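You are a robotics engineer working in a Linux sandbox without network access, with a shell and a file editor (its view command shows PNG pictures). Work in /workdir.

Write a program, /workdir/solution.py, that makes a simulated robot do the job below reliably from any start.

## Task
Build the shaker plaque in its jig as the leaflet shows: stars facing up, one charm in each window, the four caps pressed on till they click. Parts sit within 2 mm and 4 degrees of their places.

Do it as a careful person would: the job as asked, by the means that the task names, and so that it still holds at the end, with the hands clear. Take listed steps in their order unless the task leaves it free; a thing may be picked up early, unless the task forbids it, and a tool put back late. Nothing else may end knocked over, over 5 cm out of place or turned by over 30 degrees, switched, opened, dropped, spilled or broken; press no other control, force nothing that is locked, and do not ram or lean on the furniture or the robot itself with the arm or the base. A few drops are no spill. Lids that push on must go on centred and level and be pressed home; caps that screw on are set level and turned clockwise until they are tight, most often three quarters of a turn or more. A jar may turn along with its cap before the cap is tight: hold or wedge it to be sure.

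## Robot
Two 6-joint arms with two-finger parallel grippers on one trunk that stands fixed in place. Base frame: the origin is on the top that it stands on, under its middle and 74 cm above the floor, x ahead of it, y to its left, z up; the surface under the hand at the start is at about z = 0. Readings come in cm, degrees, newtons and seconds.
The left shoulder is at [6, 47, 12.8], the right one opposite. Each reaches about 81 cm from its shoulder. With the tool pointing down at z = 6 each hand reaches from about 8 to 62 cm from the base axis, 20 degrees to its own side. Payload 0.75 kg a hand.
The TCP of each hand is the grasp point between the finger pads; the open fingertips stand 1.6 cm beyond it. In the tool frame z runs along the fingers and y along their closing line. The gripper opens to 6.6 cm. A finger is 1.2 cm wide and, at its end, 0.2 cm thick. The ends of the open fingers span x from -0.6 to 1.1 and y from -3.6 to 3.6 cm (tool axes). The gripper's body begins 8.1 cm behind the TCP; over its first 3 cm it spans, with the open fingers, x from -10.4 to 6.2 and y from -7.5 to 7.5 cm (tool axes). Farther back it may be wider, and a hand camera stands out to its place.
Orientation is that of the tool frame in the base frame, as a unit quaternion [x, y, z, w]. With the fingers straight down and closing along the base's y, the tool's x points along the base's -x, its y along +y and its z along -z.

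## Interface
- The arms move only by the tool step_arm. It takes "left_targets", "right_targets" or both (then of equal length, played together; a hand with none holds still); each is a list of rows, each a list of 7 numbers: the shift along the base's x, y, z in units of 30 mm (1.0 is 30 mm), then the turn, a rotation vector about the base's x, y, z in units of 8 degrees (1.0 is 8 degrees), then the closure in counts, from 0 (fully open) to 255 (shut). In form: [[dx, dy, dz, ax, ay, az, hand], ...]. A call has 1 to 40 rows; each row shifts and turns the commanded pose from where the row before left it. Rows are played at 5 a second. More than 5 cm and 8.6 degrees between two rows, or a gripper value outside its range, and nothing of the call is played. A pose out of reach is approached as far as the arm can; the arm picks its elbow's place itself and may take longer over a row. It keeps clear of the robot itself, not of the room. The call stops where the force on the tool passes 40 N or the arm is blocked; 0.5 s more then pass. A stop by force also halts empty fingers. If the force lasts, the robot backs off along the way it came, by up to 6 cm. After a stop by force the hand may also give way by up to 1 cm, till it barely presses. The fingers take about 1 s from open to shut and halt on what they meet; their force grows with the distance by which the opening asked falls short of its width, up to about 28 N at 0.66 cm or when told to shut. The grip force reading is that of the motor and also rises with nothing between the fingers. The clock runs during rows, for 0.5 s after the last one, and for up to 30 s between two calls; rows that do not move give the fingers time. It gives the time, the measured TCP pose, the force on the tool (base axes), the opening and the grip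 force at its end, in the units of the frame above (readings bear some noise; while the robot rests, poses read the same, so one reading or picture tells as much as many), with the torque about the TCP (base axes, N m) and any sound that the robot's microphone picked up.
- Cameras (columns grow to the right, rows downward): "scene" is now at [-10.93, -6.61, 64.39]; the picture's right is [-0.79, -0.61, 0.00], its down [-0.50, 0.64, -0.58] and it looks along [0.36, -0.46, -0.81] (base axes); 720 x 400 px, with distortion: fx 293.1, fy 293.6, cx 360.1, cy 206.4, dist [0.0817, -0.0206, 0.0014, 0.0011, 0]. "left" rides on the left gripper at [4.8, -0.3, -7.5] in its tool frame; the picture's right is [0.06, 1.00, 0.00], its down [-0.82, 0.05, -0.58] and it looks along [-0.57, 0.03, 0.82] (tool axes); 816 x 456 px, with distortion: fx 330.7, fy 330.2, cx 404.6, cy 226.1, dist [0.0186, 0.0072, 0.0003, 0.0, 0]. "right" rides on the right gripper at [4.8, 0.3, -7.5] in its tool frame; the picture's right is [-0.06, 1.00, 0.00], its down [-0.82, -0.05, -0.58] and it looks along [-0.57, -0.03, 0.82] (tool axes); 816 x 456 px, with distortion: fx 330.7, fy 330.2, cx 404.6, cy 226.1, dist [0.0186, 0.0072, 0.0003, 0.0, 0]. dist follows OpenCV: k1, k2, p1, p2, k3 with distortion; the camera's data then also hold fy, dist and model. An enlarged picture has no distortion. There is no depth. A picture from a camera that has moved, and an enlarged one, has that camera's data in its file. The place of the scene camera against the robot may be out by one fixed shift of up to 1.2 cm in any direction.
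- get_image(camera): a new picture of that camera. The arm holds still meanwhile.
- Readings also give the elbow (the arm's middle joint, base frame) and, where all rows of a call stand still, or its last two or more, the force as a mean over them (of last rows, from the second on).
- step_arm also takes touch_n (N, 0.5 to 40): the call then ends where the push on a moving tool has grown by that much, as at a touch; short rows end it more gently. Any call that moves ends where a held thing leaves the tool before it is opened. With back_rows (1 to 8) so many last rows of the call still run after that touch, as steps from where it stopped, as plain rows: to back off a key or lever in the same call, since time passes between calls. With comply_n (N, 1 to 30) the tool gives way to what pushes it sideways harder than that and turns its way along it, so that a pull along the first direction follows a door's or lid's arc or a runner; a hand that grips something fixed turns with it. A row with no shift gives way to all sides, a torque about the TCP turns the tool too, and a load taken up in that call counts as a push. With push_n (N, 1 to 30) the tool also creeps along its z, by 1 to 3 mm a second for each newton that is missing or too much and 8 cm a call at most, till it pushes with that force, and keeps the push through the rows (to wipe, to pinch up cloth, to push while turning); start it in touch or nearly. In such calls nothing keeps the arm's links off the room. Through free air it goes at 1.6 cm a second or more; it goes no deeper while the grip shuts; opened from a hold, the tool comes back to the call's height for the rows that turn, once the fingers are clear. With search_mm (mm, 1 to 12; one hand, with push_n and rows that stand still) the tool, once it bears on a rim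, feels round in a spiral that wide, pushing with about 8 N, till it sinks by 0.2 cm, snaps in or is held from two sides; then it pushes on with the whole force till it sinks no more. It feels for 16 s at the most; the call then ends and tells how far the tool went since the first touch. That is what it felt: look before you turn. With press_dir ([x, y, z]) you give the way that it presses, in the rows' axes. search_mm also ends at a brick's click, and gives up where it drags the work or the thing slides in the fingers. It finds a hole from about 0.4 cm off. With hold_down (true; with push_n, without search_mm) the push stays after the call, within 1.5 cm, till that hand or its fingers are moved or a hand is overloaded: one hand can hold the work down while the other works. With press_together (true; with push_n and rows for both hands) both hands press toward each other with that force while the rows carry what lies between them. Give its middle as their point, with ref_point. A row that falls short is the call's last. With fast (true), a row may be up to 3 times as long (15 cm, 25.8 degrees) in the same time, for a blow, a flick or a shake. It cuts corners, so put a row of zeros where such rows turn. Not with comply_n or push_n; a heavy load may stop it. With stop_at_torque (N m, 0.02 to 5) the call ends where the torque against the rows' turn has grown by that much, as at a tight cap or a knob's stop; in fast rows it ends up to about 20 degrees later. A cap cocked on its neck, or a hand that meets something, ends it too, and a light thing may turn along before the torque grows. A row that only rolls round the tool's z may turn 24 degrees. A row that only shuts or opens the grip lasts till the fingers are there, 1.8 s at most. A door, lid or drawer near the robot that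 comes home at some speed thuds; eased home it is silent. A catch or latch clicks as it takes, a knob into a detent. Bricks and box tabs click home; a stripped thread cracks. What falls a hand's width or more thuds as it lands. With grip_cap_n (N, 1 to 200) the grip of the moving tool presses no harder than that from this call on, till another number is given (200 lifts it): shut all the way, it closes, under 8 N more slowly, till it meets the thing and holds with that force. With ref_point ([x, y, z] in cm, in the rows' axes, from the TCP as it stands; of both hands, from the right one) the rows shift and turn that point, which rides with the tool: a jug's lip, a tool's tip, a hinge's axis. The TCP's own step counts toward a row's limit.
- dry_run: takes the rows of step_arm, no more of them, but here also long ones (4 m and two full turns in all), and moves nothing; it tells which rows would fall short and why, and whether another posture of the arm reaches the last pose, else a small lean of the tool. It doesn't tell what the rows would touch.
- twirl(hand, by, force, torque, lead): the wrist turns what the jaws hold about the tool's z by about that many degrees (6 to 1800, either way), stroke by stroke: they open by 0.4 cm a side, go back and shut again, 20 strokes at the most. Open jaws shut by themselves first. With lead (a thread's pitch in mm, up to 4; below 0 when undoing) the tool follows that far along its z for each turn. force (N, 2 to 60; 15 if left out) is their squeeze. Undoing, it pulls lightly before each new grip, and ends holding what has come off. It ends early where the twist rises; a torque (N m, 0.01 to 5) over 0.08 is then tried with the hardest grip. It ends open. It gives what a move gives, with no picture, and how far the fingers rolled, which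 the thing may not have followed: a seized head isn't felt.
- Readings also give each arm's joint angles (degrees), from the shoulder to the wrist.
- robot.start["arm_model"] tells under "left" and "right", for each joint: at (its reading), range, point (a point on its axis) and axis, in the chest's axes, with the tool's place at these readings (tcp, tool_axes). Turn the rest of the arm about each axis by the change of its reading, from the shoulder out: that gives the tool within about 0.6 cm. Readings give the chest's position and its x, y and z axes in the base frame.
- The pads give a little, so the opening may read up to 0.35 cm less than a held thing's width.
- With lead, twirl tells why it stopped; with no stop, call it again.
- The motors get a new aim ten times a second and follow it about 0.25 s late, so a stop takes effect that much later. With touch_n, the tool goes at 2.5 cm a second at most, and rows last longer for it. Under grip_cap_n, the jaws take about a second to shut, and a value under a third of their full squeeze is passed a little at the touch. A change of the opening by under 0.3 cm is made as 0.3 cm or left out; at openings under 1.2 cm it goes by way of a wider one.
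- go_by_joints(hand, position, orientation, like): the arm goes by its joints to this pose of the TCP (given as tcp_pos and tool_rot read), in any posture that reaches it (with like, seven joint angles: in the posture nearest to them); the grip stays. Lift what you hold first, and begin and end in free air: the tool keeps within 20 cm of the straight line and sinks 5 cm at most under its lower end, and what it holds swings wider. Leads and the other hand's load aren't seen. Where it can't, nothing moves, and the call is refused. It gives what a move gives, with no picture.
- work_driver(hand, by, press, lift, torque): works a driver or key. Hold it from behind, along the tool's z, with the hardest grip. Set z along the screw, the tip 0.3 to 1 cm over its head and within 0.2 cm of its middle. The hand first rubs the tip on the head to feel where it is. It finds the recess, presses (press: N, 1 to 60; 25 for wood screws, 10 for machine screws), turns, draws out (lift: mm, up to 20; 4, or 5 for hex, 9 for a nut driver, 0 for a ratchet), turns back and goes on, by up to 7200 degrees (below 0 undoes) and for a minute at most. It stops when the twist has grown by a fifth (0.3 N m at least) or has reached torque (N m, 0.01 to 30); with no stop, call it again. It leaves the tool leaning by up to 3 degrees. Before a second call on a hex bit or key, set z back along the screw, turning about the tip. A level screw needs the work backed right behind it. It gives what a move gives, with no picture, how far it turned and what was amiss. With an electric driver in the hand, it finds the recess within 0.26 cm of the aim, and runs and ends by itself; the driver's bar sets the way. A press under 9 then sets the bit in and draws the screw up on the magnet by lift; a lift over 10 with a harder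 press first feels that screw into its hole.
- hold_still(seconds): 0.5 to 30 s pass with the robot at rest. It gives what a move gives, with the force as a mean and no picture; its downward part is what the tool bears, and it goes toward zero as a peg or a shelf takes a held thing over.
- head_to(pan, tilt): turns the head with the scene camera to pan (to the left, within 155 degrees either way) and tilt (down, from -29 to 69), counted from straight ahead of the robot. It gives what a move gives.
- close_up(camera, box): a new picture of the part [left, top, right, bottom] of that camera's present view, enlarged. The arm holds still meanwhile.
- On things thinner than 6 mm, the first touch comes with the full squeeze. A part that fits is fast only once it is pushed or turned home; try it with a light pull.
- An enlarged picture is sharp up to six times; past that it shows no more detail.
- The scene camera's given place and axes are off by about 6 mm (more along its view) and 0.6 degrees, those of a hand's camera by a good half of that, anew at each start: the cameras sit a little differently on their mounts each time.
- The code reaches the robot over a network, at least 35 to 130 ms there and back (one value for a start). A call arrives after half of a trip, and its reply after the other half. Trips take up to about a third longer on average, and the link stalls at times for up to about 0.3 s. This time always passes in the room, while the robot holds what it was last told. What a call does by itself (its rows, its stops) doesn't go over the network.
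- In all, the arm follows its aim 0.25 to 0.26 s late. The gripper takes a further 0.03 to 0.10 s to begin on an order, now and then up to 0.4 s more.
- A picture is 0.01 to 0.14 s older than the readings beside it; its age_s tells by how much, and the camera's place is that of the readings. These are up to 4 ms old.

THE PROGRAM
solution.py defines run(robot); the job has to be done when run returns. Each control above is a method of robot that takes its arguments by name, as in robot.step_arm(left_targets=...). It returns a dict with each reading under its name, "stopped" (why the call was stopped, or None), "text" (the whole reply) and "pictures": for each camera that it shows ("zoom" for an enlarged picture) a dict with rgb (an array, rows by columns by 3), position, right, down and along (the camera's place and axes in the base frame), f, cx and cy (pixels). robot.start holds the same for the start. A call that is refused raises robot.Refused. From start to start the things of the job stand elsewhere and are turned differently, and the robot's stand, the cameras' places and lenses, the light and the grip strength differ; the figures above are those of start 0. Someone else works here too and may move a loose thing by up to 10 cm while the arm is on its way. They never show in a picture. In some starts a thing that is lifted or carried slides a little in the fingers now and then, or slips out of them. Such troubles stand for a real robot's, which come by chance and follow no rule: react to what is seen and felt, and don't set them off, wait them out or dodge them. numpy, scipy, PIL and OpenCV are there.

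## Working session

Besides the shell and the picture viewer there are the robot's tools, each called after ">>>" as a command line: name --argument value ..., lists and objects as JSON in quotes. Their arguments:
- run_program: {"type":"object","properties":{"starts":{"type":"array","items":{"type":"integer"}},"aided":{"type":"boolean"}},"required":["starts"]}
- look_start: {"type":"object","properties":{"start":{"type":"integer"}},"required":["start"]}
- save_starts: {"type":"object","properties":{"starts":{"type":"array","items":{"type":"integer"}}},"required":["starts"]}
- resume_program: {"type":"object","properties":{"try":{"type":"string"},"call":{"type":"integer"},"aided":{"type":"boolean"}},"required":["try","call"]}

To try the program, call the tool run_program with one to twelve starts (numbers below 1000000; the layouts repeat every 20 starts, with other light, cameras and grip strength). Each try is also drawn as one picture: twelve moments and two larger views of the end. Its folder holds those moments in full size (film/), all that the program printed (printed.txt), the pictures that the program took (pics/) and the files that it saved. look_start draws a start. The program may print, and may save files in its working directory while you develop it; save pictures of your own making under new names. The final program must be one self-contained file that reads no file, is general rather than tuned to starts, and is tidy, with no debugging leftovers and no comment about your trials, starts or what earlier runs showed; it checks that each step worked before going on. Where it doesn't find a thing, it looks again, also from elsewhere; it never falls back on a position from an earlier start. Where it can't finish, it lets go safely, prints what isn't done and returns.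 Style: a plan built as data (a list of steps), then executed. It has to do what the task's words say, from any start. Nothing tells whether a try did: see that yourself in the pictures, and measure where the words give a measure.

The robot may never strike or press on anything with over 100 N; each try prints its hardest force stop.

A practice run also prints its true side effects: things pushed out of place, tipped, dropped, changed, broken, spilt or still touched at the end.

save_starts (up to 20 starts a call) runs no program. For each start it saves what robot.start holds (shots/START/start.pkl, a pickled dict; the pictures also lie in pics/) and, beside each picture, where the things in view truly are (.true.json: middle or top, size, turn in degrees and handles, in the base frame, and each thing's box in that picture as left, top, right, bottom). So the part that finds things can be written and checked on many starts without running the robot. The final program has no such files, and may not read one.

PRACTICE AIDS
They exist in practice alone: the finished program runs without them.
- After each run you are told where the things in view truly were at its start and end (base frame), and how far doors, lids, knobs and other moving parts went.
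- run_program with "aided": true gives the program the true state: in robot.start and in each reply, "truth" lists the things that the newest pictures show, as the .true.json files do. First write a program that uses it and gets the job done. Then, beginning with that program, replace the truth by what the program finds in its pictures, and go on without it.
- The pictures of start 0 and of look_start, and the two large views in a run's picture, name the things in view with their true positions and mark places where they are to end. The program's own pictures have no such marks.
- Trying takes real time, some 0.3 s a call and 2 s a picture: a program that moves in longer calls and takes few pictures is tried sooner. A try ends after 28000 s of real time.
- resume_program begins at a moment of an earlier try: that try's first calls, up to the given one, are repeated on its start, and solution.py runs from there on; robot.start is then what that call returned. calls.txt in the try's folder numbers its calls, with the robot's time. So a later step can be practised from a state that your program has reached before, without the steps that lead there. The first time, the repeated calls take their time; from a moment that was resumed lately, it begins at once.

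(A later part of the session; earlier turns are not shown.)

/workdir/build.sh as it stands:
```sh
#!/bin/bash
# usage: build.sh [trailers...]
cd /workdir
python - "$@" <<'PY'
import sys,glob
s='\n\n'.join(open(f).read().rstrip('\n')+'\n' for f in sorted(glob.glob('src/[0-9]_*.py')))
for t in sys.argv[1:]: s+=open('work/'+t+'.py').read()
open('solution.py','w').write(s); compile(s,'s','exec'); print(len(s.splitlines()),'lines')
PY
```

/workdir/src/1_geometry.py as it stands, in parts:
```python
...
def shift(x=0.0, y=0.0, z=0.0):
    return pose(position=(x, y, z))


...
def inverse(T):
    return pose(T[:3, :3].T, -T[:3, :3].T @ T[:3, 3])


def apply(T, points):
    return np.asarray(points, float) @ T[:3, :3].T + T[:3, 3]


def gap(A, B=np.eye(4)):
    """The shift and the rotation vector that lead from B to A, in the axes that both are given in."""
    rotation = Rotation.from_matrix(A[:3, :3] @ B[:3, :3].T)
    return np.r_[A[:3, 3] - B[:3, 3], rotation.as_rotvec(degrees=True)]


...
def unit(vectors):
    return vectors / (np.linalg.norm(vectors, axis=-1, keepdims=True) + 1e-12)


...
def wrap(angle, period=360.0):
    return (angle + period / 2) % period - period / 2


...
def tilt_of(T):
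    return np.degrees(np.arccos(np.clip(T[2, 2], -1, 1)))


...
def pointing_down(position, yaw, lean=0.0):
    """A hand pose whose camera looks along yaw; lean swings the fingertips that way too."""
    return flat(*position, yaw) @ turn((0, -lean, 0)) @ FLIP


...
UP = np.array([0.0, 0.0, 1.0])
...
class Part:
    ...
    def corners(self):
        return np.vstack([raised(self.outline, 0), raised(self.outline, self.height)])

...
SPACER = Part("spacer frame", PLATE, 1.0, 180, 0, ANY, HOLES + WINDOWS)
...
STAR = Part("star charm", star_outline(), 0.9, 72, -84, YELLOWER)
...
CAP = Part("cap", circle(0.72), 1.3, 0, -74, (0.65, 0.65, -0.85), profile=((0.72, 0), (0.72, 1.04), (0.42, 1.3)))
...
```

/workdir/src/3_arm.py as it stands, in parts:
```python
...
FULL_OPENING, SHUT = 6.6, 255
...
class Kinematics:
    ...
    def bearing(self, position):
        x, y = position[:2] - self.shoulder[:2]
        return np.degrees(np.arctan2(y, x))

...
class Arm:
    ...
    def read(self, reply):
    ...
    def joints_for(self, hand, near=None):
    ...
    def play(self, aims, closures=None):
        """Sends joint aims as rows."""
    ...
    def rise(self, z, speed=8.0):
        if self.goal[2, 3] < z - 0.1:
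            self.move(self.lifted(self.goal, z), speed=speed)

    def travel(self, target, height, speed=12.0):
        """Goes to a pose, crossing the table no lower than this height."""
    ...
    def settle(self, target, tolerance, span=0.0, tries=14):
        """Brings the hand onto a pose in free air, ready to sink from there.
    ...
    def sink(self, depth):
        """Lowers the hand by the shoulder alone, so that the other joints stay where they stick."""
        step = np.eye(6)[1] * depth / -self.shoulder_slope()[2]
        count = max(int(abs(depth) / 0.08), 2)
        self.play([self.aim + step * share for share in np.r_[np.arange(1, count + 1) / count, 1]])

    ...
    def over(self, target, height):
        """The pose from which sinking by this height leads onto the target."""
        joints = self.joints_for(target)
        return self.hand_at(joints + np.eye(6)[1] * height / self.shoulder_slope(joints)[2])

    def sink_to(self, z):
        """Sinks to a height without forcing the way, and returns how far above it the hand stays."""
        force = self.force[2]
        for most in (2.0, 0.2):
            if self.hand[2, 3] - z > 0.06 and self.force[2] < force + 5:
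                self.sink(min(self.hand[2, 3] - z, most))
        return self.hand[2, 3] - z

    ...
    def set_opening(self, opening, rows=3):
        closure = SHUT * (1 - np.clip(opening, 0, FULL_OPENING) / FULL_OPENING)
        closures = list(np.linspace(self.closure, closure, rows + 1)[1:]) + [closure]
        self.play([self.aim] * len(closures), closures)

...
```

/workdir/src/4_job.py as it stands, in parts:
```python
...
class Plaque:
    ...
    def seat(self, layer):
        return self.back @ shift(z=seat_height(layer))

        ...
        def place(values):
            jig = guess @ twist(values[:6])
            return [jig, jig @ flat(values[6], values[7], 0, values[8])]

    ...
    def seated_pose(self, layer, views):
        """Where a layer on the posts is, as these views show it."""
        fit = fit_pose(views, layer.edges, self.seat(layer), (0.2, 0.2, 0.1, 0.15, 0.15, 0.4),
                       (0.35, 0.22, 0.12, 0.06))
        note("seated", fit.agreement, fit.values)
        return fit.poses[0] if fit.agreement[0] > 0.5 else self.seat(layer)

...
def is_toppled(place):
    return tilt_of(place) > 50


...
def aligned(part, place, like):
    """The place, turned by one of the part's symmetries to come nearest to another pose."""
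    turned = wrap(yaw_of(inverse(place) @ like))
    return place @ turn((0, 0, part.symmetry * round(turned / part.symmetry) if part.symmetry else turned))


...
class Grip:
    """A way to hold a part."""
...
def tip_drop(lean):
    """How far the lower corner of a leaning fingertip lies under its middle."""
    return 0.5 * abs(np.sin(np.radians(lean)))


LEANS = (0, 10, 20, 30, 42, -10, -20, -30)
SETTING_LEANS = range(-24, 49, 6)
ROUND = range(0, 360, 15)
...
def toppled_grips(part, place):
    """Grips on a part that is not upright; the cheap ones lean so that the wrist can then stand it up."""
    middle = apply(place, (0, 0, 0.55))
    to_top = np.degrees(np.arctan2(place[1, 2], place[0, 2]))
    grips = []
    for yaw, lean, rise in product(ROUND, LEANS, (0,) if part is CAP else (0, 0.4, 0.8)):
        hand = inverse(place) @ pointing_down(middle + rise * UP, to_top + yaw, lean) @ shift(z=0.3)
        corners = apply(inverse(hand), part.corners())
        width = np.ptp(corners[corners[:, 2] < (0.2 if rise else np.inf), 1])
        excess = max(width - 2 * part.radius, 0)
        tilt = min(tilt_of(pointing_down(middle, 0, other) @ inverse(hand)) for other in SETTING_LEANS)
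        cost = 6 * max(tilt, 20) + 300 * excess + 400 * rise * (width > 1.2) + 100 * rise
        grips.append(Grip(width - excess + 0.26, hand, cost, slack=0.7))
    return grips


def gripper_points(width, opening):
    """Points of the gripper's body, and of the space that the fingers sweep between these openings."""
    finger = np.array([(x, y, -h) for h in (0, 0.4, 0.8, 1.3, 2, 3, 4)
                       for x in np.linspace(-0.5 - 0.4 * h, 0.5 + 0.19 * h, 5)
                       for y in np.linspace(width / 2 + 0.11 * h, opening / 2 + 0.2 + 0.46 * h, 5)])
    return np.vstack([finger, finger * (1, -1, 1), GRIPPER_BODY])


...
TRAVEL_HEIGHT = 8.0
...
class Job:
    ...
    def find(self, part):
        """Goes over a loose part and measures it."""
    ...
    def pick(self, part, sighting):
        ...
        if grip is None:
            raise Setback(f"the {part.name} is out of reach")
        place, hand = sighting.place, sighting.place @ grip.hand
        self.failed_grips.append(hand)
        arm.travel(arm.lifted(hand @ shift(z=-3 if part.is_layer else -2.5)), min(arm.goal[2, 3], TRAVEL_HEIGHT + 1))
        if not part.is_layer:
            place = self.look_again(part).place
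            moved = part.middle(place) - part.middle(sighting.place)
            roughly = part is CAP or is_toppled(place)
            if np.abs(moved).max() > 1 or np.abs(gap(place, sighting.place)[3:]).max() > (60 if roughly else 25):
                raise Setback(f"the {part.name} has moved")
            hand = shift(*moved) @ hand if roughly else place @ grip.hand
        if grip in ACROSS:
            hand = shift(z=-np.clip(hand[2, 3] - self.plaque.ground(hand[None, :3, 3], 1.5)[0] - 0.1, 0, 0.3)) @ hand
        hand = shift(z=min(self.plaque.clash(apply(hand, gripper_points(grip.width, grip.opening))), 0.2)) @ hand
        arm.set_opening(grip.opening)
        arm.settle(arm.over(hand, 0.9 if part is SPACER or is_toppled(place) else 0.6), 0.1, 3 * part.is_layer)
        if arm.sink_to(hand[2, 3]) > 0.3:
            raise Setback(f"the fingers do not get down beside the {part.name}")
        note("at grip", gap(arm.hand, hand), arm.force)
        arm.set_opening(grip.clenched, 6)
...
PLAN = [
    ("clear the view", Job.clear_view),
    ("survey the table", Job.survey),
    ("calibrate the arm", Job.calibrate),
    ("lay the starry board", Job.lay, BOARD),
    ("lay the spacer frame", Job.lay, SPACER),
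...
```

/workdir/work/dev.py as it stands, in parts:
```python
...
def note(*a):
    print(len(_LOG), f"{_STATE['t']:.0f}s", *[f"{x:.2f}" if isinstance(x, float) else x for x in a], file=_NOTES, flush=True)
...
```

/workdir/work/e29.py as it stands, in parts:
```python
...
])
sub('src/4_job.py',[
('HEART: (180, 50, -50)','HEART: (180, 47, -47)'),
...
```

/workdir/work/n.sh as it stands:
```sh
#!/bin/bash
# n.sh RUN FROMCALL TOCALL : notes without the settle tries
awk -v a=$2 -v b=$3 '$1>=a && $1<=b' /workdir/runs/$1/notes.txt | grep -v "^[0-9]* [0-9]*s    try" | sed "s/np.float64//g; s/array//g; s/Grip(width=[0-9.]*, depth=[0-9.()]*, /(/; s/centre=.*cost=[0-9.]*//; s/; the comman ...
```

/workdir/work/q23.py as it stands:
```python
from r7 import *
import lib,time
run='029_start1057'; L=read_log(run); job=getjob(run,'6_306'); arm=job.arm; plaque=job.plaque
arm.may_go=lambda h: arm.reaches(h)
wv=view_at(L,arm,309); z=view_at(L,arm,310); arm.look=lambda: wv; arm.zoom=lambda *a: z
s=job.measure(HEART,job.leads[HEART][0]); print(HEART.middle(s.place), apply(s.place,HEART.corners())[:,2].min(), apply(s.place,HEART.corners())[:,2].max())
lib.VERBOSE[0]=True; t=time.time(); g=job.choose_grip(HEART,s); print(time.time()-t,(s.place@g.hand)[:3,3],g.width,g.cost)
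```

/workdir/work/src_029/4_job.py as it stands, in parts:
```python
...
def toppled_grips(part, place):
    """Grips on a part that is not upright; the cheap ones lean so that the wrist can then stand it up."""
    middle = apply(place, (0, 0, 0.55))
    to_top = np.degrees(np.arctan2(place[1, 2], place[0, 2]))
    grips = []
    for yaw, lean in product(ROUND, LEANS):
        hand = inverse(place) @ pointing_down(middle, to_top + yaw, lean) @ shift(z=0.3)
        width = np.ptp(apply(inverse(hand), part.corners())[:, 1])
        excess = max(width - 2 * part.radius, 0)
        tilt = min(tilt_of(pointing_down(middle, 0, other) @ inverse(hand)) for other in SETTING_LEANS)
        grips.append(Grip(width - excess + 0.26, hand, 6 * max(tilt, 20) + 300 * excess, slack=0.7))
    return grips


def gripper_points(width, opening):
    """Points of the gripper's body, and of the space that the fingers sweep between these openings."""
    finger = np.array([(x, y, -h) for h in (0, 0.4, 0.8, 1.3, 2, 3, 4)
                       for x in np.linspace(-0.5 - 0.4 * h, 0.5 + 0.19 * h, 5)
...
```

>>> resume_program --try "029_start1057" --call 306 --aided true

```text
start 1057: the program ran to its end; ended at 801 s after 184 calls; force stops 0; side effects: none; picture: runs/030_start1057/film.png
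truly, at the start (base frame, cm): starry backing board middle [43.9, -23.2, 1.6], turned -90.0 degrees; thick spacer frame middle [25.9, -43.8, 1.9], turned -90.0 degrees; clear pane middle [34.9, -44.0, 1.6], turned -86.0 degrees; teal front frame middle [44.6, -43.4, 1.6], turned -87.0 degrees; yellow star charm middle [21.5, -25.6, 0.5], turned -143.0 degrees; red heart charm middle [19.2, -12.3, 0.5], turned -84.0 degrees; pink disc charm middle [40.3, -2.0, 0.5], turned 117.0 degrees; brass press cap middle [30.2, -7.3, 0.7], turned -172.0 degrees; brass press cap middle [54.9, 1.8, 0.7], turned -34.0 degrees; brass press cap middle [38.1, -24.0, 0.7], turned 49.0 degrees; brass press cap middle [20.7, -17.9, 0.7], turned -173.0 degrees; orange dotty washi roll middle [34.9, 44.3, 0.8], turned 127.0 degrees; keeper bar middle [43.9, 49.7, 0.5], turned -90.0 degrees; teal dotty washi roll middle [34.9, 52.2, 0.8], turned -122.0 degrees; iron stand base middle [33.9, 29.7, 5.1], turned -90.0 degrees; washi stand leaflet middle [63.3, 29.8, 13.3], turned -90.0 degrees
truly, at the end (base frame, cm): starry backing board middle [32.8, -23.2, 2.2], turned -90.0 degrees; thick spacer frame middle [32.9, -23.2, 2.8], turned -90.0 degrees; clear pane middle [34.9, -44.0, 1.6], turned -86.0 degrees; teal front frame middle [44.6, -43.4, 1.6], turned -87.0 degrees; yellow star charm middle [33.2, -19.6, 2.8], turned -149.0 degrees; red heart charm middle [20.4, -5.4, 0.5], turned -100.0 degrees; pink disc charm middle [40.3, -2.0, 0.5], turned 117.0 degrees; brass press cap middle [30.2, -7.3, 0.7], turned -172.0 degrees; brass press cap middle [54.9, 1.8, 0.7], turned -34.0 degrees; brass press cap middle [38.1, -24.0, 0.7], turned 49.0 degrees; brass press cap middle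 [20.7, -17.9, 0.7], turned -173.0 degrees; orange dotty washi roll middle [34.9, 44.3, 0.8], turned 127.0 degrees; keeper bar middle [43.9, 49.7, 0.5], turned -90.0 degrees; teal dotty washi roll middle [34.9, 52.2, 0.8], turned -122.0 degrees; green dotty washi roll middle [26.9, 44.3, 0.8], turned -159.0 degrees; iron stand base middle [33.9, 29.7, 5.1], turned -90.0 degrees
Setback: the heart charm has moved
Setback: the fingers did not take hold of the heart charm
Setback: the fingers did not take hold of the heart charm
Setback: the fingers did not take hold of the heart charm
Setback: the heart charm has moved
Setback: the heart charm has moved
Setback: the heart charm has moved
Setback: the heart charm has moved
Setback: the heart charm has moved
Setback: the heart charm is not where it should be
Setback: the heart charm has moved
Setback: the arm stopped: stopped in row 7 (right hand): the held thing left the tool; the commanded pose is now the measured one
Not done: put in the heart charm; put in the disc charm; check the charms.
```

```bash
cd /workdir && work/n.sh 030_start1057 0 200 150 | grep -v "=====\|spot" | head -90
```

```text
1 0s grip 90.84 0.00 2.08 cost 52.39 clash 0.45
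4 458s measure heart charm 0.60 [0.95] 72 [ 34.46 -23.99 3.07] -138.56 89.91
5 458s grip 41.34 0.00 1.16 cost 621.88 clash 0
8 465s measure heart charm 0.49 [0.76] 3 [ 34.59 -23.82 3.62] 42.48 88.97
8 465s SETBACK the heart charm has moved
12 473s grip -47.52 0.00 2.30 cost 147.25 clash 0
15 477s measure heart charm 0.53 [0.95] 8 [ 33.85 -23.24 3.12] 40.22 89.40
16 477s grip -34.09 0.00 2.37 cost 605.85 clash 0.07
19 484s measure heart charm 0.59 [0.95] 1 [ 33.84 -23.22 3.05] 40.38 89.47
24 496s at grip [-0. 0.06 -0.08 0.05 0.25 -0.38] [-1.9 -1.8 3.3]
25 498s shut 1.47 16.20 [ 0.02 -0.04 0.13 -0.08 0.28 -0.4 ]
25 498s SETBACK the fingers did not take hold of the heart charm
30 505s grip 40.38 0.00 2.08 cost 1000.59 clash 0.14
33 509s measure heart charm 0.53 [0.98] 46 [ 33.59 -23.81 3.09] 55.49 89.80
34 509s grip -79.29 0.00 2.28 cost 780.79 clash 0.11
37 520s measure heart charm 0.60 [0.97] 1 [ 33.67 -23.7 3.03] 55.47 89.75
41 532s at grip [ 0.01 0.11 0.01 0.19 0.01 -0.07] [-2.6 -0.7 0.4]
42 534s shut 1.01 0.10 [ 0.02 0.08 -0. 0.19 0.01 -0.32]
42 534s SETBACK the fingers did not take hold of the heart charm
46 539s grip 55.47 0.00 2.08 cost 1016.06 clash 0.16
49 545s measure heart charm 0.54 [0.96] 31 [ 33.36 -23.74 3.05] 93.17 89.86
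50 545s grip 3.33 0.00 2.22 cost 634.94 clash 0.15
53 553s measure heart charm 0.66 [0.93] 1 [ 33.32 -23.68 3.05] 93.07 89.74
59 569s at grip [-0.05 0.04 0.1 0.05 -0.07 0.1 ] [-0.5 -0.3 1.7]
60 572s shut 1.36 16.60 [-0.01 0.12 0.27 0.27 -0.06 0.2 ]
60 572s SETBACK the fingers did not take hold of the heart charm
65 579s grip 93.07 0.00 2.08 cost 1053.03 clash 0.14
68 584s measure heart charm 0.54 [0.82] 3 [ 34.32 -23.75 3.53] 93.53 89.91
69 584s grip 183.52 0.00 2.56 cost 1466.19 clash 0.07
72 593s measure heart charm 0.62 [0.9] 5 [ 33.5 -23.92 3.06] 94.05 90.43
72 593s SETBACK the heart charm has moved
76 600s grip 94.05 0.00 2.08 cost 1054.49 clash 0.14
79 605s measure heart charm 0.53 [0.87] 3 [ 34.29 -23.63 3.52] 94.11 89.42
80 605s grip 49.11 0.00 2.52 cost 1521.04 clash 0.08
83 612s measure heart charm 0.45 [0.96] 4 [ 33.38 -23.93 3.04] 93.13 89.80
83 612s SETBACK the heart charm has moved
87 620s grip 93.13 0.00 2.08 cost 1053.46 clash 0.16
90 623s measure heart charm 0.53 [0.72] 2 [ 33.4 -23.96 3.1 ] 93.23 89.85
91 623s grip 93.39 0.00 1.16 cost 1672.46 clash 0
94 628s measure heart charm 0.52 [0.85] 3 [ 34.26 -23.53 3.12] 93.39 89.27
94 628s SETBACK the heart charm has moved
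98 636s grip 93.39 0.00 2.08 cost 2053.27 clash 0.07
101 638s measure heart charm 0.53 [0.84] 1 [ 34.31 -23.66 3.25] 93.30 89.43
102 638s grip 138.28 0.00 2.25 cost 1645.91 clash 0
105 642s measure heart charm 0.52 [0.69] 3 [ 34.28 -23.79 2.92] -87.16 87.68
105 642s SETBACK the heart charm has moved
109 650s grip 92.84 0.00 2.08 cost 2053.03 clash 0.26
112 653s measure heart charm 0.53 [0.85] 6 [ 34.33 -23.86 3.63] 93.32 90.03
113 653s grip 183.32 0.00 2.56 cost 2396.25 clash 0
116 662s measure heart charm 0.60 [0.93] 5 [ 33.5 -23.94 3.05] 93.99 90.38
116 662s SETBACK the heart charm has moved
120 670s grip 93.99 0.00 2.08 cost 2054.43 clash 0.15
123 675s measure heart charm 0.51 [0.8] 3 [ 34.33 -23.76 3.51] 93.29 89.18
124 675s grip 48.27 0.00 2.52 cost 2528.39 clash 0.08
127 682s measure heart charm 0.44 [0.55] 2 [ 34.26 -23.85 3.6 ] 94.76 88.69
127 682s SETBACK the heart charm is not where it should be
131 689s grip 93.29 0.00 2.08 cost 2053.51 clash 0
134 692s measure heart charm 0.50 [0.85] 1 [ 34.31 -23.78 3.47] 93.23 89.41
135 692s grip 138.23 0.00 2.52 cost 2572.54 clash 0.13
138 697s measure heart charm 0.51 [0.91] 5 [ 34.37 -23.89 3.09] -86.15 89.66
138 697s SETBACK the heart charm has moved
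142 704s grip 93.85 0.00 2.08 cost 2054.28 clash 0.11
145 707s measure heart charm 0.53 [0.84] 4 [ 34.3 -23.67 3.52] 94.05 89.36
146 707s grip 94.07 0.00 1.17 cost 2630.75 clash 0
149 713s measure heart charm 0.46 [0.83] 8 [ 34.27 -23.46 3.02] 94.16 89.04
154 732s at grip [-0.01 -0. 0.01 0.07 -0.12 0.12] [-0.8 -1.6 1.3]
155 739s shut 0.80 14.40 [-0.06 0.02 -0.09 -0.02 0.11 -0.12]
157 741s set down [23.5 -3.5 1.35] 90.00 0.00 89.16
167 764s grip 0.00 0.00 2.08 cost 68.07 clash 0
170 768s measure heart charm 0.74 [0.93] 22 [22.93 -3.88 0.82] 89.55 89.86
171 768s grip -0.29 20.00 2.33 cost 279.98 clash 0
174 773s measure heart charm 0.63 [0.7] 3 [22.94 -3.9 0.85] 89.92 90.71
178 786s at grip [-0.08 -0.02 -0.12 -0.1 0.2 0.34] [-2. -1.7 0.1]
179 788s shut 1.89 32.30 [-0.13 -0.08 -0.11 -0.37 0.44 0.15]
180 790s STOPPED stopped in row 7 (right hand): the held thing left the tool
180 790s SETBACK the arm stopped: stopped in row 7 (right hand): the held thing left the tool
```

```bash
cd /workdir && python - <<'E'
p='src/4_job.py'; s=open(p).read()
def sub(a,b):
    global s
    assert s.count(a)==1,(s.count(a),a); s=s.replace(a,b)
i=s.index('    for yaw, lean, rise in product'); j=s.index('def gripper_points')
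s=s[:i]+'''    for yaw, lean in product(ROUND, LEANS):
        hand = inverse(place) @ pointing_down(middle, to_top + yaw, lean) @ shift(z=0.3)
        width = np.ptp(apply(inverse(hand), part.corners())[:, 1])
        excess = max(width - 2 * part.radius, 0)
        tilt = min(tilt_of(pointing_down(middle, 0, other) @ inverse(hand)) for other in SETTING_LEANS)
        grips.append(Grip(width - excess + 0.26, hand, 6 * max(tilt, 20) + 300 * excess, slack=0.7))
        if part is not CAP and yaw % 180 == 90:     # by its faces, a charm comes out of a window
            grips.append(Grip(part.height + 0.2, hand @ shift(z=-0.85), 300))
    return grips


'''+s[j:]
sub('''            roughly = part is CAP or is_toppled(place)
            if np.abs(moved).max() > 1 or np.abs(gap(place, sighting.place)[3:]).max() > (60 if roughly else 25):
''','''            roughly = part is CAP or is_toppled(place)
            tipped = tilt_of(inverse(place) @ sighting.place)
            turned = min(tipped, 180 - tipped) if roughly else np.abs(gap(place, sighting.place)[3:]).max()
            if np.abs(moved).max() > 1 or turned > (60 if roughly else 25):
''')
open(p,'w').write(s)
E
cd work && python q23.py; cd ..; ./build.sh dev resume
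```

```text
[ 34.18 -23.66   3.07] 2.3658000438174143 4.381935895878156
0 grip 41.31 0.00 1.10 cost 302.39 clash 0
0.10520267486572266 [ 34.11 -23.59   3.62] 1.1 300
1938 lines
```

```bash
cd /workdir && python - <<'E'
p='src/4_job.py'; s=open(p).read()
def sub(a,b):
    global s
    assert s.count(a)==1,(s.count(a),a); s=s.replace(a,b)
sub('''            tipped = tilt_of(inverse(place) @ sighting.place)
            turned = min(tipped, 180 - tipped) if roughly else np.abs(gap(place, sighting.place)[3:]).max()
            if np.abs(moved).max() > 1 or turned > (60 if roughly else 25):
''','''            tipped = abs(wrap(tilt_of(inverse(place) @ sighting.place), 360 if part is CAP else 180))
            turned = tipped if roughly else np.abs(gap(place, sighting.place)[3:]).max()
            if np.abs(moved).max() > 1 or turned > (60 if part is CAP else 25):
''')
open(p,'w').write(s)
E
./build.sh dev resume
```

```text
1938 lines
```

>>> resume_program --try "029_start1057" --call 306 --aided true

```text
start 1057: the program ran to its end; ended at 1280 s after 441 calls; force stops 0; side effects: none; picture: runs/031_start1057/film.png
truly, at the start (base frame, cm): starry backing board middle [43.9, -23.2, 1.6], turned -90.0 degrees; thick spacer frame middle [25.9, -43.8, 1.9], turned -90.0 degrees; clear pane middle [34.9, -44.0, 1.6], turned -86.0 degrees; teal front frame middle [44.6, -43.4, 1.6], turned -87.0 degrees; yellow star charm middle [21.5, -25.6, 0.5], turned -143.0 degrees; red heart charm middle [19.2, -12.3, 0.5], turned -84.0 degrees; pink disc charm middle [40.3, -2.0, 0.5], turned 117.0 degrees; brass press cap middle [30.2, -7.3, 0.7], turned -172.0 degrees; brass press cap middle [54.9, 1.8, 0.7], turned -34.0 degrees; brass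 press cap middle [38.1, -24.0, 0.7], turned 49.0 degrees; brass press cap middle [20.7, -17.9, 0.7], turned -173.0 degrees; orange dotty washi roll middle [34.9, 44.3, 0.8], turned 127.0 degrees; keeper bar middle [43.9, 49.7, 0.5], turned -90.0 degrees; teal dotty washi roll middle [34.9, 52.2, 0.8], turned -122.0 degrees; iron stand base middle [33.9, 29.7, 5.1], turned -90.0 degrees; washi stand leaflet middle [63.3, 29.8, 13.3], turned -90.0 degrees
truly, at the end (base frame, cm): starry backing board middle [32.8, -23.1, 2.2], turned -90.0 degrees; thick spacer frame middle [32.9, -23.3, 2.8], turned -90.0 degrees; clear pane middle [34.9, -44.0, 1.6], turned -86.0 degrees; teal front frame middle [44.6, -43.4, 1.6], turned -87.0 degrees; yellow star charm middle [33.1, -19.7, 2.8], turned -149.0 degrees; red heart charm middle [32.9, -23.3, 2.8], turned 90.0 degrees; pink disc charm middle [32.8, -27.3, 2.8], turned 117.0 degrees; brass press cap middle [30.2, -7.3, 0.7], turned -172.0 degrees; brass press cap middle [54.9, 1.8, 0.7], turned -34.0 degrees; brass press cap middle [38.1, -24.0, 0.7], turned 49.0 degrees; brass press cap middle [20.7, -17.9, 0.7], turned -173.0 degrees; orange dotty washi roll middle [34.9, 44.3, 0.8], turned 127.0 degrees; keeper bar middle [43.9, 49.7, 0.5], turned -90.0 degrees; teal dotty washi roll middle [34.9, 52.2, 0.8], turned -122.0 degrees; green dotty washi roll middle [26.9, 44.3, 0.8], turned -159.0 degrees; iron stand base middle [33.9, 29.7, 5.1], turned -90.0 degrees
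Setback: the arm stopped: stopped in row 5 (right hand): the held thing left the tool; the commanded pose is now the measured one
Setback: the arm stopped: stopped in row 16 (right hand): the held thing left the tool; the commanded pose is now the measured one
Setback: the arm stopped: stopped in row 14 (right hand): the held thing left the tool; the commanded pose is now the measured one
The star charm lies in its window, but off the middle.
The plaque is built.
```

```bash
cd /workdir && grep -n "=====" runs/031_start1057/notes.txt | cut -c1-60 | tail -3; A=$(grep "===== 8" runs/031_start1057/notes.txt | head -1 | cut -d' ' -f1); work/n.sh 031_start1057 $A 500 140 | grep -v "grip\|measure\|seated" | head -48; grep -c "off the middle" runs/02[4-9]*/printed.txt | grep -v ":0"; grep -h "INJECTED.*charm" runs/02[4-9]*/notes.txt | wc -l
```

```text
116:232 945s ===== 6 put_in heart charm t 945.10
147:279 1030s ===== 7 put_in disc charm t 1029.60
167:313 1082s ===== 8 check_charms t 1081.90
313 1082s placed [-0.04 0. -0.06 0.15 0.12 -0. ] (([ 32.8, -27.3, 2.8]), {'tilt': 0})
313 1082s ===== 8 check_charms t 1081.90
320 1089s placed [ 0.22 -0.24 0.1 0.07 0.16 12.64] (([ 33.2, -19.6, 2.8]), {'tilt': 0})
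326 1106s drag [ -0.21 0.26 0. 0. -0. -12.64] [0. 0. 0. 0. 0. 0.] [-2.3 -2.2 4. ] 3.12
327 1106s drag [-0.17 0.2 0. 0. 0. -5.59] [-0.12 0.14 0. 0. 0. -7. ] [-0.3 -1.4 3.9] 3.12
328 1108s drag [-0.15 0.15 0. 0. 0. -1.57] [ -0.23 0.28 0. 0. 0. -10.91] [-2.2 -2.3 4.5] 3.12
329 1108s drag [-0.13 0.12 0. 0. 0. -0.26] [ -0.34 0.39 0. 0. 0. -12.01] [-1.5 -2.2 4.5] 3.13
330 1110s drag [-0.12 0.09 0. 0. 0. -0. ] [ -0.43 0.47 0. 0. 0. -12.19] [ 0.8 -2.1 4.4] 3.13
331 1110s drag [-0.1 0.06 0. 0. 0. -0. ] [ -0.51 0.53 0. 0. 0. -12.19] [-0.1 -2.5 4.4] 3.13
332 1112s drag [-0.08 0.01 0. 0. 0. 0.1 ] [ -0.58 0.58 0. 0. 0. -12.2 ] [ 0.9 -2.3 5.8] 3.14
333 1112s drag [-0.07 0.01 0. 0. 0. 0.1 ] [ -0.64 0.58 0. 0. 0. -12.12] [ 1.5 -3.5 7.8] 3.13
334 1113s drag [-0.07 0.01 0. 0. 0. 0.1 ] [ -0.69 0.59 0. 0. 0. -12.05] [ 2.2 -1.3 8.4] 3.13
335 1114s drag [-0.07 0.01 0. 0. 0. 0.1 ] [ -0.74 0.6 0. 0. 0. -11.98] [ 2.4 -1.5 10.9] 3.13
336 1115s drag [-0.07 0.01 0. 0. 0. 0.1 ] [ -0.79 0.6 0. 0. 0. -11.91] [ 2.6 -1.2 10.2] 3.13
337 1116s drag [-0.07 0.01 0. 0. 0. 0.1 ] [ -0.84 0.61 0. 0. 0. -11.84] [ 2. -1.6 9.5] 3.13
344 1126s placed [ 0.22 -0.24 0.02 0.07 0.15 12.38] (([ 33.2, -19.6, 2.8]), {'tilt': 0})
351 1143s drag [ -0.23 0.22 0. 0. -0. -12.38] [0. 0. 0. 0. 0. 0.] [-2. -2. 6.9] 3.12
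352 1144s drag [-0.2 0.17 0. 0. 0. -5.49] [-0.13 0.13 0. 0. 0. -7. ] [-1.5 -2.4 8. ] 3.12
353 1145s drag [-0.18 0.14 0. 0. 0. -1.71] [ -0.27 0.24 0. 0. 0. -10.84] [-0.5 -2.4 7.4] 3.13
354 1146s drag [-0.16 0.12 0. 0. 0. -0.15] [ -0.39 0.34 0. 0. 0. -12.04] [-0.9 -3.7 7. ] 3.13
355 1147s drag [-0.16 0.1 0. 0. -0. -0.01] [ -0.51 0.42 0. 0. 0. -12.15] [ 1.4 -2.4 7. ] 3.12
356 1148s drag [-0.16 0.1 0. 0. -0. 0.1 ] [ -0.62 0.49 0. 0. 0. -12.15] [ 1.9 -2.4 8.1] 3.12
357 1149s drag [-0.16 0.09 0. 0. -0. 0.32] [ -0.73 0.56 0. 0. 0. -12.08] [ 2. -1.2 8.6] 3.12
358 1150s drag [-0.14 0.07 0. 0. 0. 0.1 ] [ -0.83 0.62 0. 0. 0. -11.85] [ 2.2 -3.2 8.2] 3.13
359 1151s drag [-0.03 -0.02 0. 0. 0. 0.1 ] [ -0.93 0.67 0. 0. 0. -11.79] [ 2. -2.1 8.1] 3.14
365 1160s placed [ 0.2 -0.26 0.05 0.06 0.15 12.49] (([ 33.2, -19.6, 2.8]), {'tilt': 0})
371 1175s drag [ -0.18 0.26 0. 0. -0. -12.49] [0. 0. 0. 0. 0. 0.] [-2.4 -3.1 6.3] 3.11
372 1176s drag [-0.15 0.2 0. 0. 0. -5.3 ] [-0.1 0.14 0. 0. 0. -7. ] [-1.2 -1.8 7. ] 3.11
373 1177s drag [-0.13 0.17 0. 0. 0. -1.67] [ -0.21 0.28 0. 0. 0. -10.71] [-1.9 -2.3 5.4] 3.12
374 1178s drag [-0.13 0.15 0. 0. 0. -0.33] [ -0.3 0.4 0. 0. 0. -11.87] [-2.4 -3.2 7.3] 3.11
375 1179s drag [-0.13 0.15 0. 0. 0. 0.03] [ -0.39 0.51 0. 0. 0. -12.1 ] [ 0.7 -1.9 8.2] 3.12
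376 1180s drag [-0.15 0.14 0. 0. 0. 0.25] [ -0.48 0.62 0. 0. 0. -12.08] [ 0.2 -3.5 9.9] 3.12
377 1181s drag [-0.14 0.13 0. 0. 0. 0.4 ] [ -0.58 0.72 0. 0. 0. -11.9 ] [ 0.7 -3.6 9.8] 3.12
378 1182s drag [-0.14 0.12 0. 0. 0. 0.26] [ -0.68 0.81 0. 0. 0. -11.63] [-0.1 -4.1 6.7] 3.12
379 1183s drag [-0.03 -0.01 0. 0. 0. 0.04] [ -0.78 0.89 0. 0. 0. -11.45] [-0.2 -2.6 5.9] 3.12
385 1192s placed [ 0.2 -0.28 0.04 0.05 0.15 12.39] (([ 33.2, -19.7, 2.8]), {'tilt': 0})
391 1208s drag [ -0.19 0.27 0. 0. -0. -12.39] [0. 0. 0. 0. 0. 0.] [0.1 1.3 6.1] 3.13
392 1209s drag [-0.15 0.23 0. 0. -0. -5.34] [-0.11 0.15 0. 0. 0. -7. ] [-1.4 -1.9 5.1] 3.13
393 1210s drag [-0.13 0.19 0. 0. 0. -1.21] [ -0.22 0.31 0. 0. 0. -10.74] [-1.6 -2.8 6.1] 3.13
394 1211s drag [-0.12 0.18 0. 0. 0. -0.27] [ -0.31 0.44 0. 0. 0. -11.59] [-0.7 -2.8 5.5] 3.13
395 1212s drag [-0.09 0.14 0. 0. 0. -0.26] [ -0.39 0.57 0. 0. 0. -11.77] [ 0.1 -4.4 6.3] 3.15
396 1213s drag [-0.07 0.05 0. 0. -0. -0.15] [ -0.45 0.67 0. 0. 0. -11.96] [-2.2 -4.5 6.9] 3.14
397 1214s drag [-0.06 0.01 0. 0. -0. 0.47] [ -0.5 0.7 0. 0. 0. -12.06] [ 0.5 -2.9 7.5] 3.14
398 1215s drag [-0.06 0. 0. 0. -0. 0.36] [ -0.54 0.71 0. 0. 0. -11.73] [ 1.6 -2.6 7.6] 3.14
399 1216s drag [-0.06 -0.01 0. 0. -0. 0.36] [ -0.58 0.72 0. 0. 0. -11.48] [ 0.1 -3.2 7.3] 3.14
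400 1217s drag [-0.05 -0.01 0. 0. -0. -0.37] [ -0.62 0.71 0. 0. 0. -11.23] [ 1.1 -3. 9.8] 3.14
401 1218s drag [-0.05 -0.02 0. 0. 0. -0.15] [ -0.66 0.7 0. 0. 0. -11.49] [ 1.2 -3. 6.3] 3.15
402 1219s drag [-0.01 -0.06 0. 0. 0. -0.15] [ -0.7 0.69 0. 0. 0. -11.6 ] [ 0.7 -3. 5. ] 3.16
runs/027_start1030/printed.txt:1
runs/027_start1035/printed.txt:1
runs/027_start1037/printed.txt:1
runs/029_start1042/printed.txt:2
runs/029_start1045/printed.txt:2
runs/029_start1048/printed.txt:2
runs/029_start1057/printed.txt:1
37
```

```bash
cd /workdir && wc -l runs/031_start1057/calls.txt; sed -n '1,2p;619,622p' runs/031_start1057/calls.txt | cut -c1-120; ls runs/031_start1057/state8*
```

```text
747 runs/031_start1057/calls.txt
1 2.5 s step_arm
2 3.7 s head_to
619 1082.1 s close_up
620 1085.6 s step_arm
621 1085.7 s get_image
622 1085.8 s close_up
runs/031_start1057/state8.pkl
runs/031_start1057/state8_313.pkl
```

```bash
cd /workdir && cat > work/exp.py <<'E'

def _exp(job):
    arm, plaque = job.arm, job.plaque
    def truth():
        r = job.robot.get_image(camera="right"); tr = r["truth"]; tr = tr["things"] if isinstance(tr, dict) else tr
        t = [t for t in tr if "star charm" in t["name"]][0]
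        return t["centre"], t.get("turn"), {k: v for k, v in t.items() if k not in ("name", "centre", "size", "box")}
    s = job.find(STAR); place = s.place
    window = aligned(STAR, plaque.seat(SPACER) @ shift(-4), place)
    d = unit((window[:3, 3] - place[:3, 3]) * (1, 1, 0))
    for depth, lean in ((0.1, 0), (0.3, 0), (0.3, 25)):
        s = job.find(STAR); place = s.place
        top = apply(place, (0, 0, STAR.height)) - 0.3 * d
        hand = pointing_down(top + tip_drop(lean) * UP, arm.kinematics.bearing(top), lean)
        arm.travel(shift(z=2.5) @ hand, TRAVEL_HEIGHT); arm.set_opening(0, 6)
        arm.settle(arm.over(hand, 0.5), 0.12); arm.sink_to(hand[2, 3] - 0.1); arm.sink(depth)
        start, goal = arm.hand, arm.goal
        note("start", depth, lean, start[:3, 3], arm.force, truth())
        for k in range(1, 8):
            arm.play([arm.joints_for(shift(*d * 0.2 * k) @ goal, arm.aim)] * 3)
            note("  ", k, gap(arm.hand, start)[:3], arm.force, truth()[0])
        arm.sink(-1); arm.rise(8); arm.set_opening(FULL_OPENING)
        note("end", truth())
PLAN[:] = [("exp", _exp)]
E
echo "031_start1057 8_313 9" > work/resume.txt; ./build.sh dev resume exp
```

```text
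1962 lines
```

>>> resume_program --try "031_start1057" --call 619 --aided true

```text
start 1057: the program ran to its end; ended at 1199 s after 94 calls; force stops 1, the hardest at 44 N; side effects: none; picture: runs/032_start1057/film.png
truly, at the start (base frame, cm): starry backing board middle [43.9, -23.2, 1.6], turned -90.0 degrees; thick spacer frame middle [25.9, -43.8, 1.9], turned -90.0 degrees; clear pane middle [34.9, -44.0, 1.6], turned -86.0 degrees; teal front frame middle [44.6, -43.4, 1.6], turned -87.0 degrees; yellow star charm middle [21.5, -25.6, 0.5], turned -143.0 degrees; red heart charm middle [19.2, -12.3, 0.5], turned -84.0 degrees; pink disc charm middle [40.3, -2.0, 0.5], turned 117.0 degrees; brass press cap middle [30.2, -7.3, 0.7], turned -172.0 degrees; brass press cap middle [54.9, 1.8, 0.7], turned -34.0 degrees; brass press cap middle [38.1, -24.0, 0.7], turned 49.0 degrees; brass press cap middle [20.7, -17.9, 0.7], turned -173.0 degrees; orange dotty washi roll middle [34.9, 44.3, 0.8], turned 127.0 degrees; keeper bar middle [43.9, 49.7, 0.5], turned -90.0 degrees; teal dotty washi roll middle [34.9, 52.2, 0.8], turned -122.0 degrees; iron stand base middle [33.9, 29.7, 5.1], turned -90.0 degrees; washi stand leaflet middle [63.3, 29.8, 13.3], turned -90.0 degrees
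truly, at the end (base frame, cm): starry backing board middle [32.8, -23.1, 2.2], turned -90.0 degrees; thick spacer frame middle [32.9, -23.3, 2.8], turned -90.0 degrees; clear pane middle [34.9, -44.0, 1.6], turned -86.0 degrees; teal front frame middle [44.6, -43.4, 1.6], turned -87.0 degrees; yellow star charm middle [33.0, -19.5, 2.8], turned -149.0 degrees; red heart charm middle [23.2, -4.4, 0.7], turned -155.0 degrees; pink disc charm middle [40.8, -2.6, 0.5], turned 117.0 degrees; brass press cap middle [30.2, -7.3, 0.7], turned -172.0 degrees; brass press cap middle [54.9, 1.8, 0.7], turned -34.0 degrees; brass press cap middle [38.1, -24.0, 0.7], turned 49.0 degrees; brass press cap middle [20.7, -17.9, 0.7], turned -173.0 degrees; orange dotty washi roll middle [34.9, 44.3, 0.8], turned 127.0 degrees; keeper bar middle [43.9, 49.7, 0.5], turned -90.0 degrees; teal dotty washi roll middle [34.9, 52.2, 0.8], turned -122.0 degrees; green dotty washi roll middle [26.9, 44.3, 0.8], turned -159.0 degrees; iron stand base middle [33.9, 29.7, 5.1], turned -90.0 degrees
The plaque is built.
```

```bash
cd /workdir && work/n.sh 032_start1057 0 500 170 | grep -v "grip"
```

```text
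4 1086s measure star charm 0.91 [0.98] 2 [ 34.67 -19.72 2.37] 66.61 0.06
8 1087s measure star charm 0.91 [0.98] 2 [ 34.7 -19.72 2.42] -5.40 0.06
16 1104s start 0.10 0 [ 34.94 -19.89 3.13] [-0.3 -0.7 4.8] ([33.2, -19.6, 2.7], None, {'yaw': -149.0, 'tilt': 0, 'foot_top_z': [2.3, 3.2]})
18 1106s 1 [-0. 0. -0.] [-1. -2.5 6. ] [33.2, -19.6, 2.7]
20 1107s 2 [-0.01 0.01 -0. ] [ 0.2 -2.1 6.9] [33.2, -19.6, 2.7]
22 1108s 3 [-0.01 0.01 -0.01] [ 1.7 -1.6 7.7] [33.2, -19.6, 2.7]
24 1110s 4 [-0.07 0.1 -0.01] [ 1.8 -2.3 7.2] [33.2, -19.6, 2.7]
26 1111s 5 [-0.22 0.32 0. ] [ 1.6 -2. 5.5] [33.2, -19.6, 2.7]
28 1112s 6 [-0.34 0.41 0.02] [ 2. -1.6 6.8] [33.2, -19.6, 2.7]
30 1113s 7 [-0.41 0.51 0. ] [ 2.1 -2. 7. ] [33.2, -19.6, 2.7]
34 1121s end ([33.1, -19.5, 2.8], None, {'yaw': -149.0, 'tilt': 0, 'foot_top_z': [2.3, 3.2]})
38 1123s measure star charm 0.91 [0.99] 2 [ 34.57 -19.68 2.42] 66.72 0.02
45 1139s start 0.30 0 [ 34.85 -19.9 3.14] [-0.1 -1.3 3.4] ([33.1, -19.5, 2.7], None, {'yaw': -149.0, 'tilt': 0, 'foot_top_z': [2.3, 3.2]})
47 1141s 1 [-0. 0.01 -0.01] [-1.3 -2.3 4.6] [33.1, -19.5, 2.7]
49 1142s 2 [ 0. 0.01 -0.01] [ 0.2 -2.6 6.2] [33.1, -19.5, 2.7]
51 1143s 3 [-0. 0.02 -0.01] [ 1.5 -2. 7.1] [33.1, -19.5, 2.7]
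53 1144s 4 [-0.05 0.09 0. ] [ 1.7 -1.7 6.4] [33.1, -19.5, 2.7]
55 1146s 5 [-0.24 0.26 -0.01] [ 0.4 -1.8 4.6] [33.1, -19.5, 2.7]
57 1147s 6 [-0.35 0.47 -0.01] [ 0.2 -1.5 5.5] [33.1, -19.5, 2.7]
59 1148s 7 [-0.44 0.54 -0.03] [ 0.4 -1.7 4.1] [33.1, -19.5, 2.7]
63 1156s end ([33.0, -19.5, 2.8], None, {'yaw': -149.0, 'tilt': 0, 'foot_top_z': [2.3, 3.2]})
67 1158s measure star charm 0.89 [0.99] 2 [ 34.5 -19.61 2.41] 66.87 0.03
75 1178s start 0.30 25 [ 34.62 -19.83 3.3 ] [-1.7 -0.6 2.5] ([33.0, -19.5, 2.7], None, {'yaw': -149.0, 'tilt': 0, 'foot_top_z': [2.3, 3.2]})
77 1179s 1 [ 0. 0.01 -0.01] [ 0.5 -0.8 3.6] [33.0, -19.5, 2.7]
79 1180s 2 [-0.03 0.12 -0. ] [ 0.7 -1.2 2.3] [33.0, -19.5, 2.7]
81 1182s 3 [-0.16 0.12 0.02] [ 0.1 -2.1 3. ] [33.0, -19.5, 2.7]
83 1183s 4 [-0.25 0.22 0.02] [ 0.6 -1.5 3. ] [33.0, -19.5, 2.7]
85 1184s 5 [-0.47 0.45 0.01] [-0.6 -1.9 1.9] [33.0, -19.5, 2.7]
87 1185s 6 [-0.59 0.59 0.01] [ 0.3 -1.6 4.4] [33.0, -19.5, 2.7]
89 1187s 7 [-0.72 0.7 0. ] [ 0.4 -1.4 2.6] [33.0, -19.5, 2.7]
93 1194s end ([33.0, -19.5, 2.8], None, {'yaw': -149.0, 'tilt': 0, 'foot_top_z': [2.3, 3.2]})
```

```bash
cd /workdir && cat > work/exp.py <<'E'

def _exp(job):
    arm, plaque = job.arm, job.plaque
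    def where():
        s = job.find(STAR); w = aligned(STAR, plaque.seated_pose(SPACER, s.views) @ shift(-4), s.place)
        note("MISS", gap(s.place, w)); return s.place, w
    place, window = where()
    d = unit((window[:3, 3] - place[:3, 3]) * (1, 1, 0))
    for depth, sign, rows, across in ((0.8, 1, 12, 0), (1.6, -1, 12, 0), (0.8, 1, 3, 0), (0.8, -1, 12, 1)):
        top = apply(place, (0, 0, STAR.height)) - 0.4 * d * sign
        b = arm.kinematics.bearing(top); a = np.degrees(np.arctan2(d[1], d[0])) + 90 * across
        hand = pointing_down(top, b + wrap(a - b, 180))
        arm.travel(shift(z=2.5) @ hand, TRAVEL_HEIGHT); arm.set_opening(0, 6)
        arm.settle(arm.over(hand, 0.5), 0.12); arm.sink_to(hand[2, 3] - 0.1); arm.sink(depth)
        start, goal = arm.hand, arm.goal
        note("start", depth, sign, rows, across, start[:3, 3], arm.force)
        arm.play([arm.joints_for(shift(*d * sign * k) @ goal, arm.aim) for k in np.linspace(0, 1.6 + 0.5 * depth, rows + 1)[1:]] + [])
        note("  moved", gap(arm.hand, start)[:3], arm.force)
        arm.play(list(np.linspace(arm.aim, arm.joints, 5)[1:]))
        arm.sink(-1); arm.rise(8); arm.set_opening(FULL_OPENING)
        place, window = where()
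PLAN[:] = [("exp", _exp)]
E
./build.sh dev resume exp
```

```text
1960 lines
```

>>> resume_program --try "031_start1057" --call 619 --aided false

```text
start 1057: the program ran to its end; ended at 1240 s after 67 calls; force stops 0; side effects: none; picture: runs/033_start1057/film.png
truly, at the start (base frame, cm): starry backing board middle [43.9, -23.2, 1.6], turned -90.0 degrees; thick spacer frame middle [25.9, -43.8, 1.9], turned -90.0 degrees; clear pane middle [34.9, -44.0, 1.6], turned -86.0 degrees; teal front frame middle [44.6, -43.4, 1.6], turned -87.0 degrees; yellow star charm middle [21.5, -25.6, 0.5], turned -143.0 degrees; red heart charm middle [19.2, -12.3, 0.5], turned -84.0 degrees; pink disc charm middle [40.3, -2.0, 0.5], turned 117.0 degrees; brass press cap middle [30.2, -7.3, 0.7], turned -172.0 degrees; brass press cap middle [54.9, 1.8, 0.7], turned -34.0 degrees; brass press cap middle [38.1, -24.0, 0.7], turned 49.0 degrees; brass press cap middle [20.7, -17.9, 0.7], turned -173.0 degrees; orange dotty washi roll middle [34.9, 44.3, 0.8], turned 127.0 degrees; keeper bar middle [43.9, 49.7, 0.5], turned -90.0 degrees; teal dotty washi roll middle [34.9, 52.2, 0.8], turned -122.0 degrees; iron stand base middle [33.9, 29.7, 5.1], turned -90.0 degrees; washi stand leaflet middle [63.3, 29.8, 13.3], turned -90.0 degrees
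truly, at the end (base frame, cm): starry backing board middle [33.0, -23.1, 2.2], turned -90.0 degrees; thick spacer frame middle [33.0, -23.3, 2.8], turned -90.0 degrees; clear pane middle [34.9, -44.0, 1.6], turned -86.0 degrees; teal front frame middle [44.6, -43.4, 1.6], turned -87.0 degrees; yellow star charm middle [33.3, -19.6, 2.8], turned -149.0 degrees; red heart charm middle [23.2, -4.4, 0.7], turned -155.0 degrees; pink disc charm middle [40.8, -2.6, 0.5], turned 117.0 degrees; brass press cap middle [30.2, -7.3, 0.7], turned -172.0 degrees; brass press cap middle [54.9, 1.8, 0.7], turned -34.0 degrees; brass press cap middle [38.1, -24.0, 0.7], turned 49.0 degrees; brass press cap middle [20.7, -17.9, 0.7], turned -173.0 degrees; orange dotty washi roll middle [34.9, 44.3, 0.8], turned 127.0 degrees; keeper bar middle [43.9, 49.7, 0.5], turned -90.0 degrees; teal dotty washi roll middle [34.9, 52.2, 0.8], turned -122.0 degrees; green dotty washi roll middle [26.9, 44.3, 0.8], turned -159.0 degrees; iron stand base middle [33.9, 29.7, 5.1], turned -90.0 degrees
The plaque is built.
```

```bash
cd /workdir && work/n.sh 033_start1057 0 500 170 | grep -v "grip\|measure\|seated"
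```

```text
4 1086s MISS [ 0.22 -0.24 0.1 0.05 0.15 12.56]
10 1106s start 0.80 1 12 0 [ 34.87 -20.14 3.11] [-5.1 -4.9 16.7]
11 1109s moved [-0.19 0.68 0. ] [ 1.2 -6.8 14.3]
19 1123s MISS [ 0.21 -0.24 0.09 0.06 0.15 12.48]
25 1145s start 1.60 -1 12 0 [ 34.32 -19.49 3.1 ] [-6.5 -9.1 27.2]
26 1148s moved [ 0.19 -0.02 -0. ] [-10.2 1.8 26.5]
34 1163s MISS [ 0.21 -0.23 0.1 0.03 0.14 12.46]
42 1188s start 0.80 1 3 0 [ 35.09 -20.11 3.12] [-4. -4.1 17.2]
43 1190s moved [-0.16 0.45 -0.01] [ 0.6 -7. 15.5]
51 1204s MISS [ 0.21 -0.26 0.1 0.06 0.15 12.5 ]
57 1221s start 0.80 -1 12 1 [ 34.58 -19.47 3.1 ] [-3. -3.2 12.3]
58 1224s moved [ 0.31 -0.21 0.01] [-3.5 4.6 13.2]
66 1235s MISS [ 0.2 -0.26 0.1 0.05 0.15 12.62]
```

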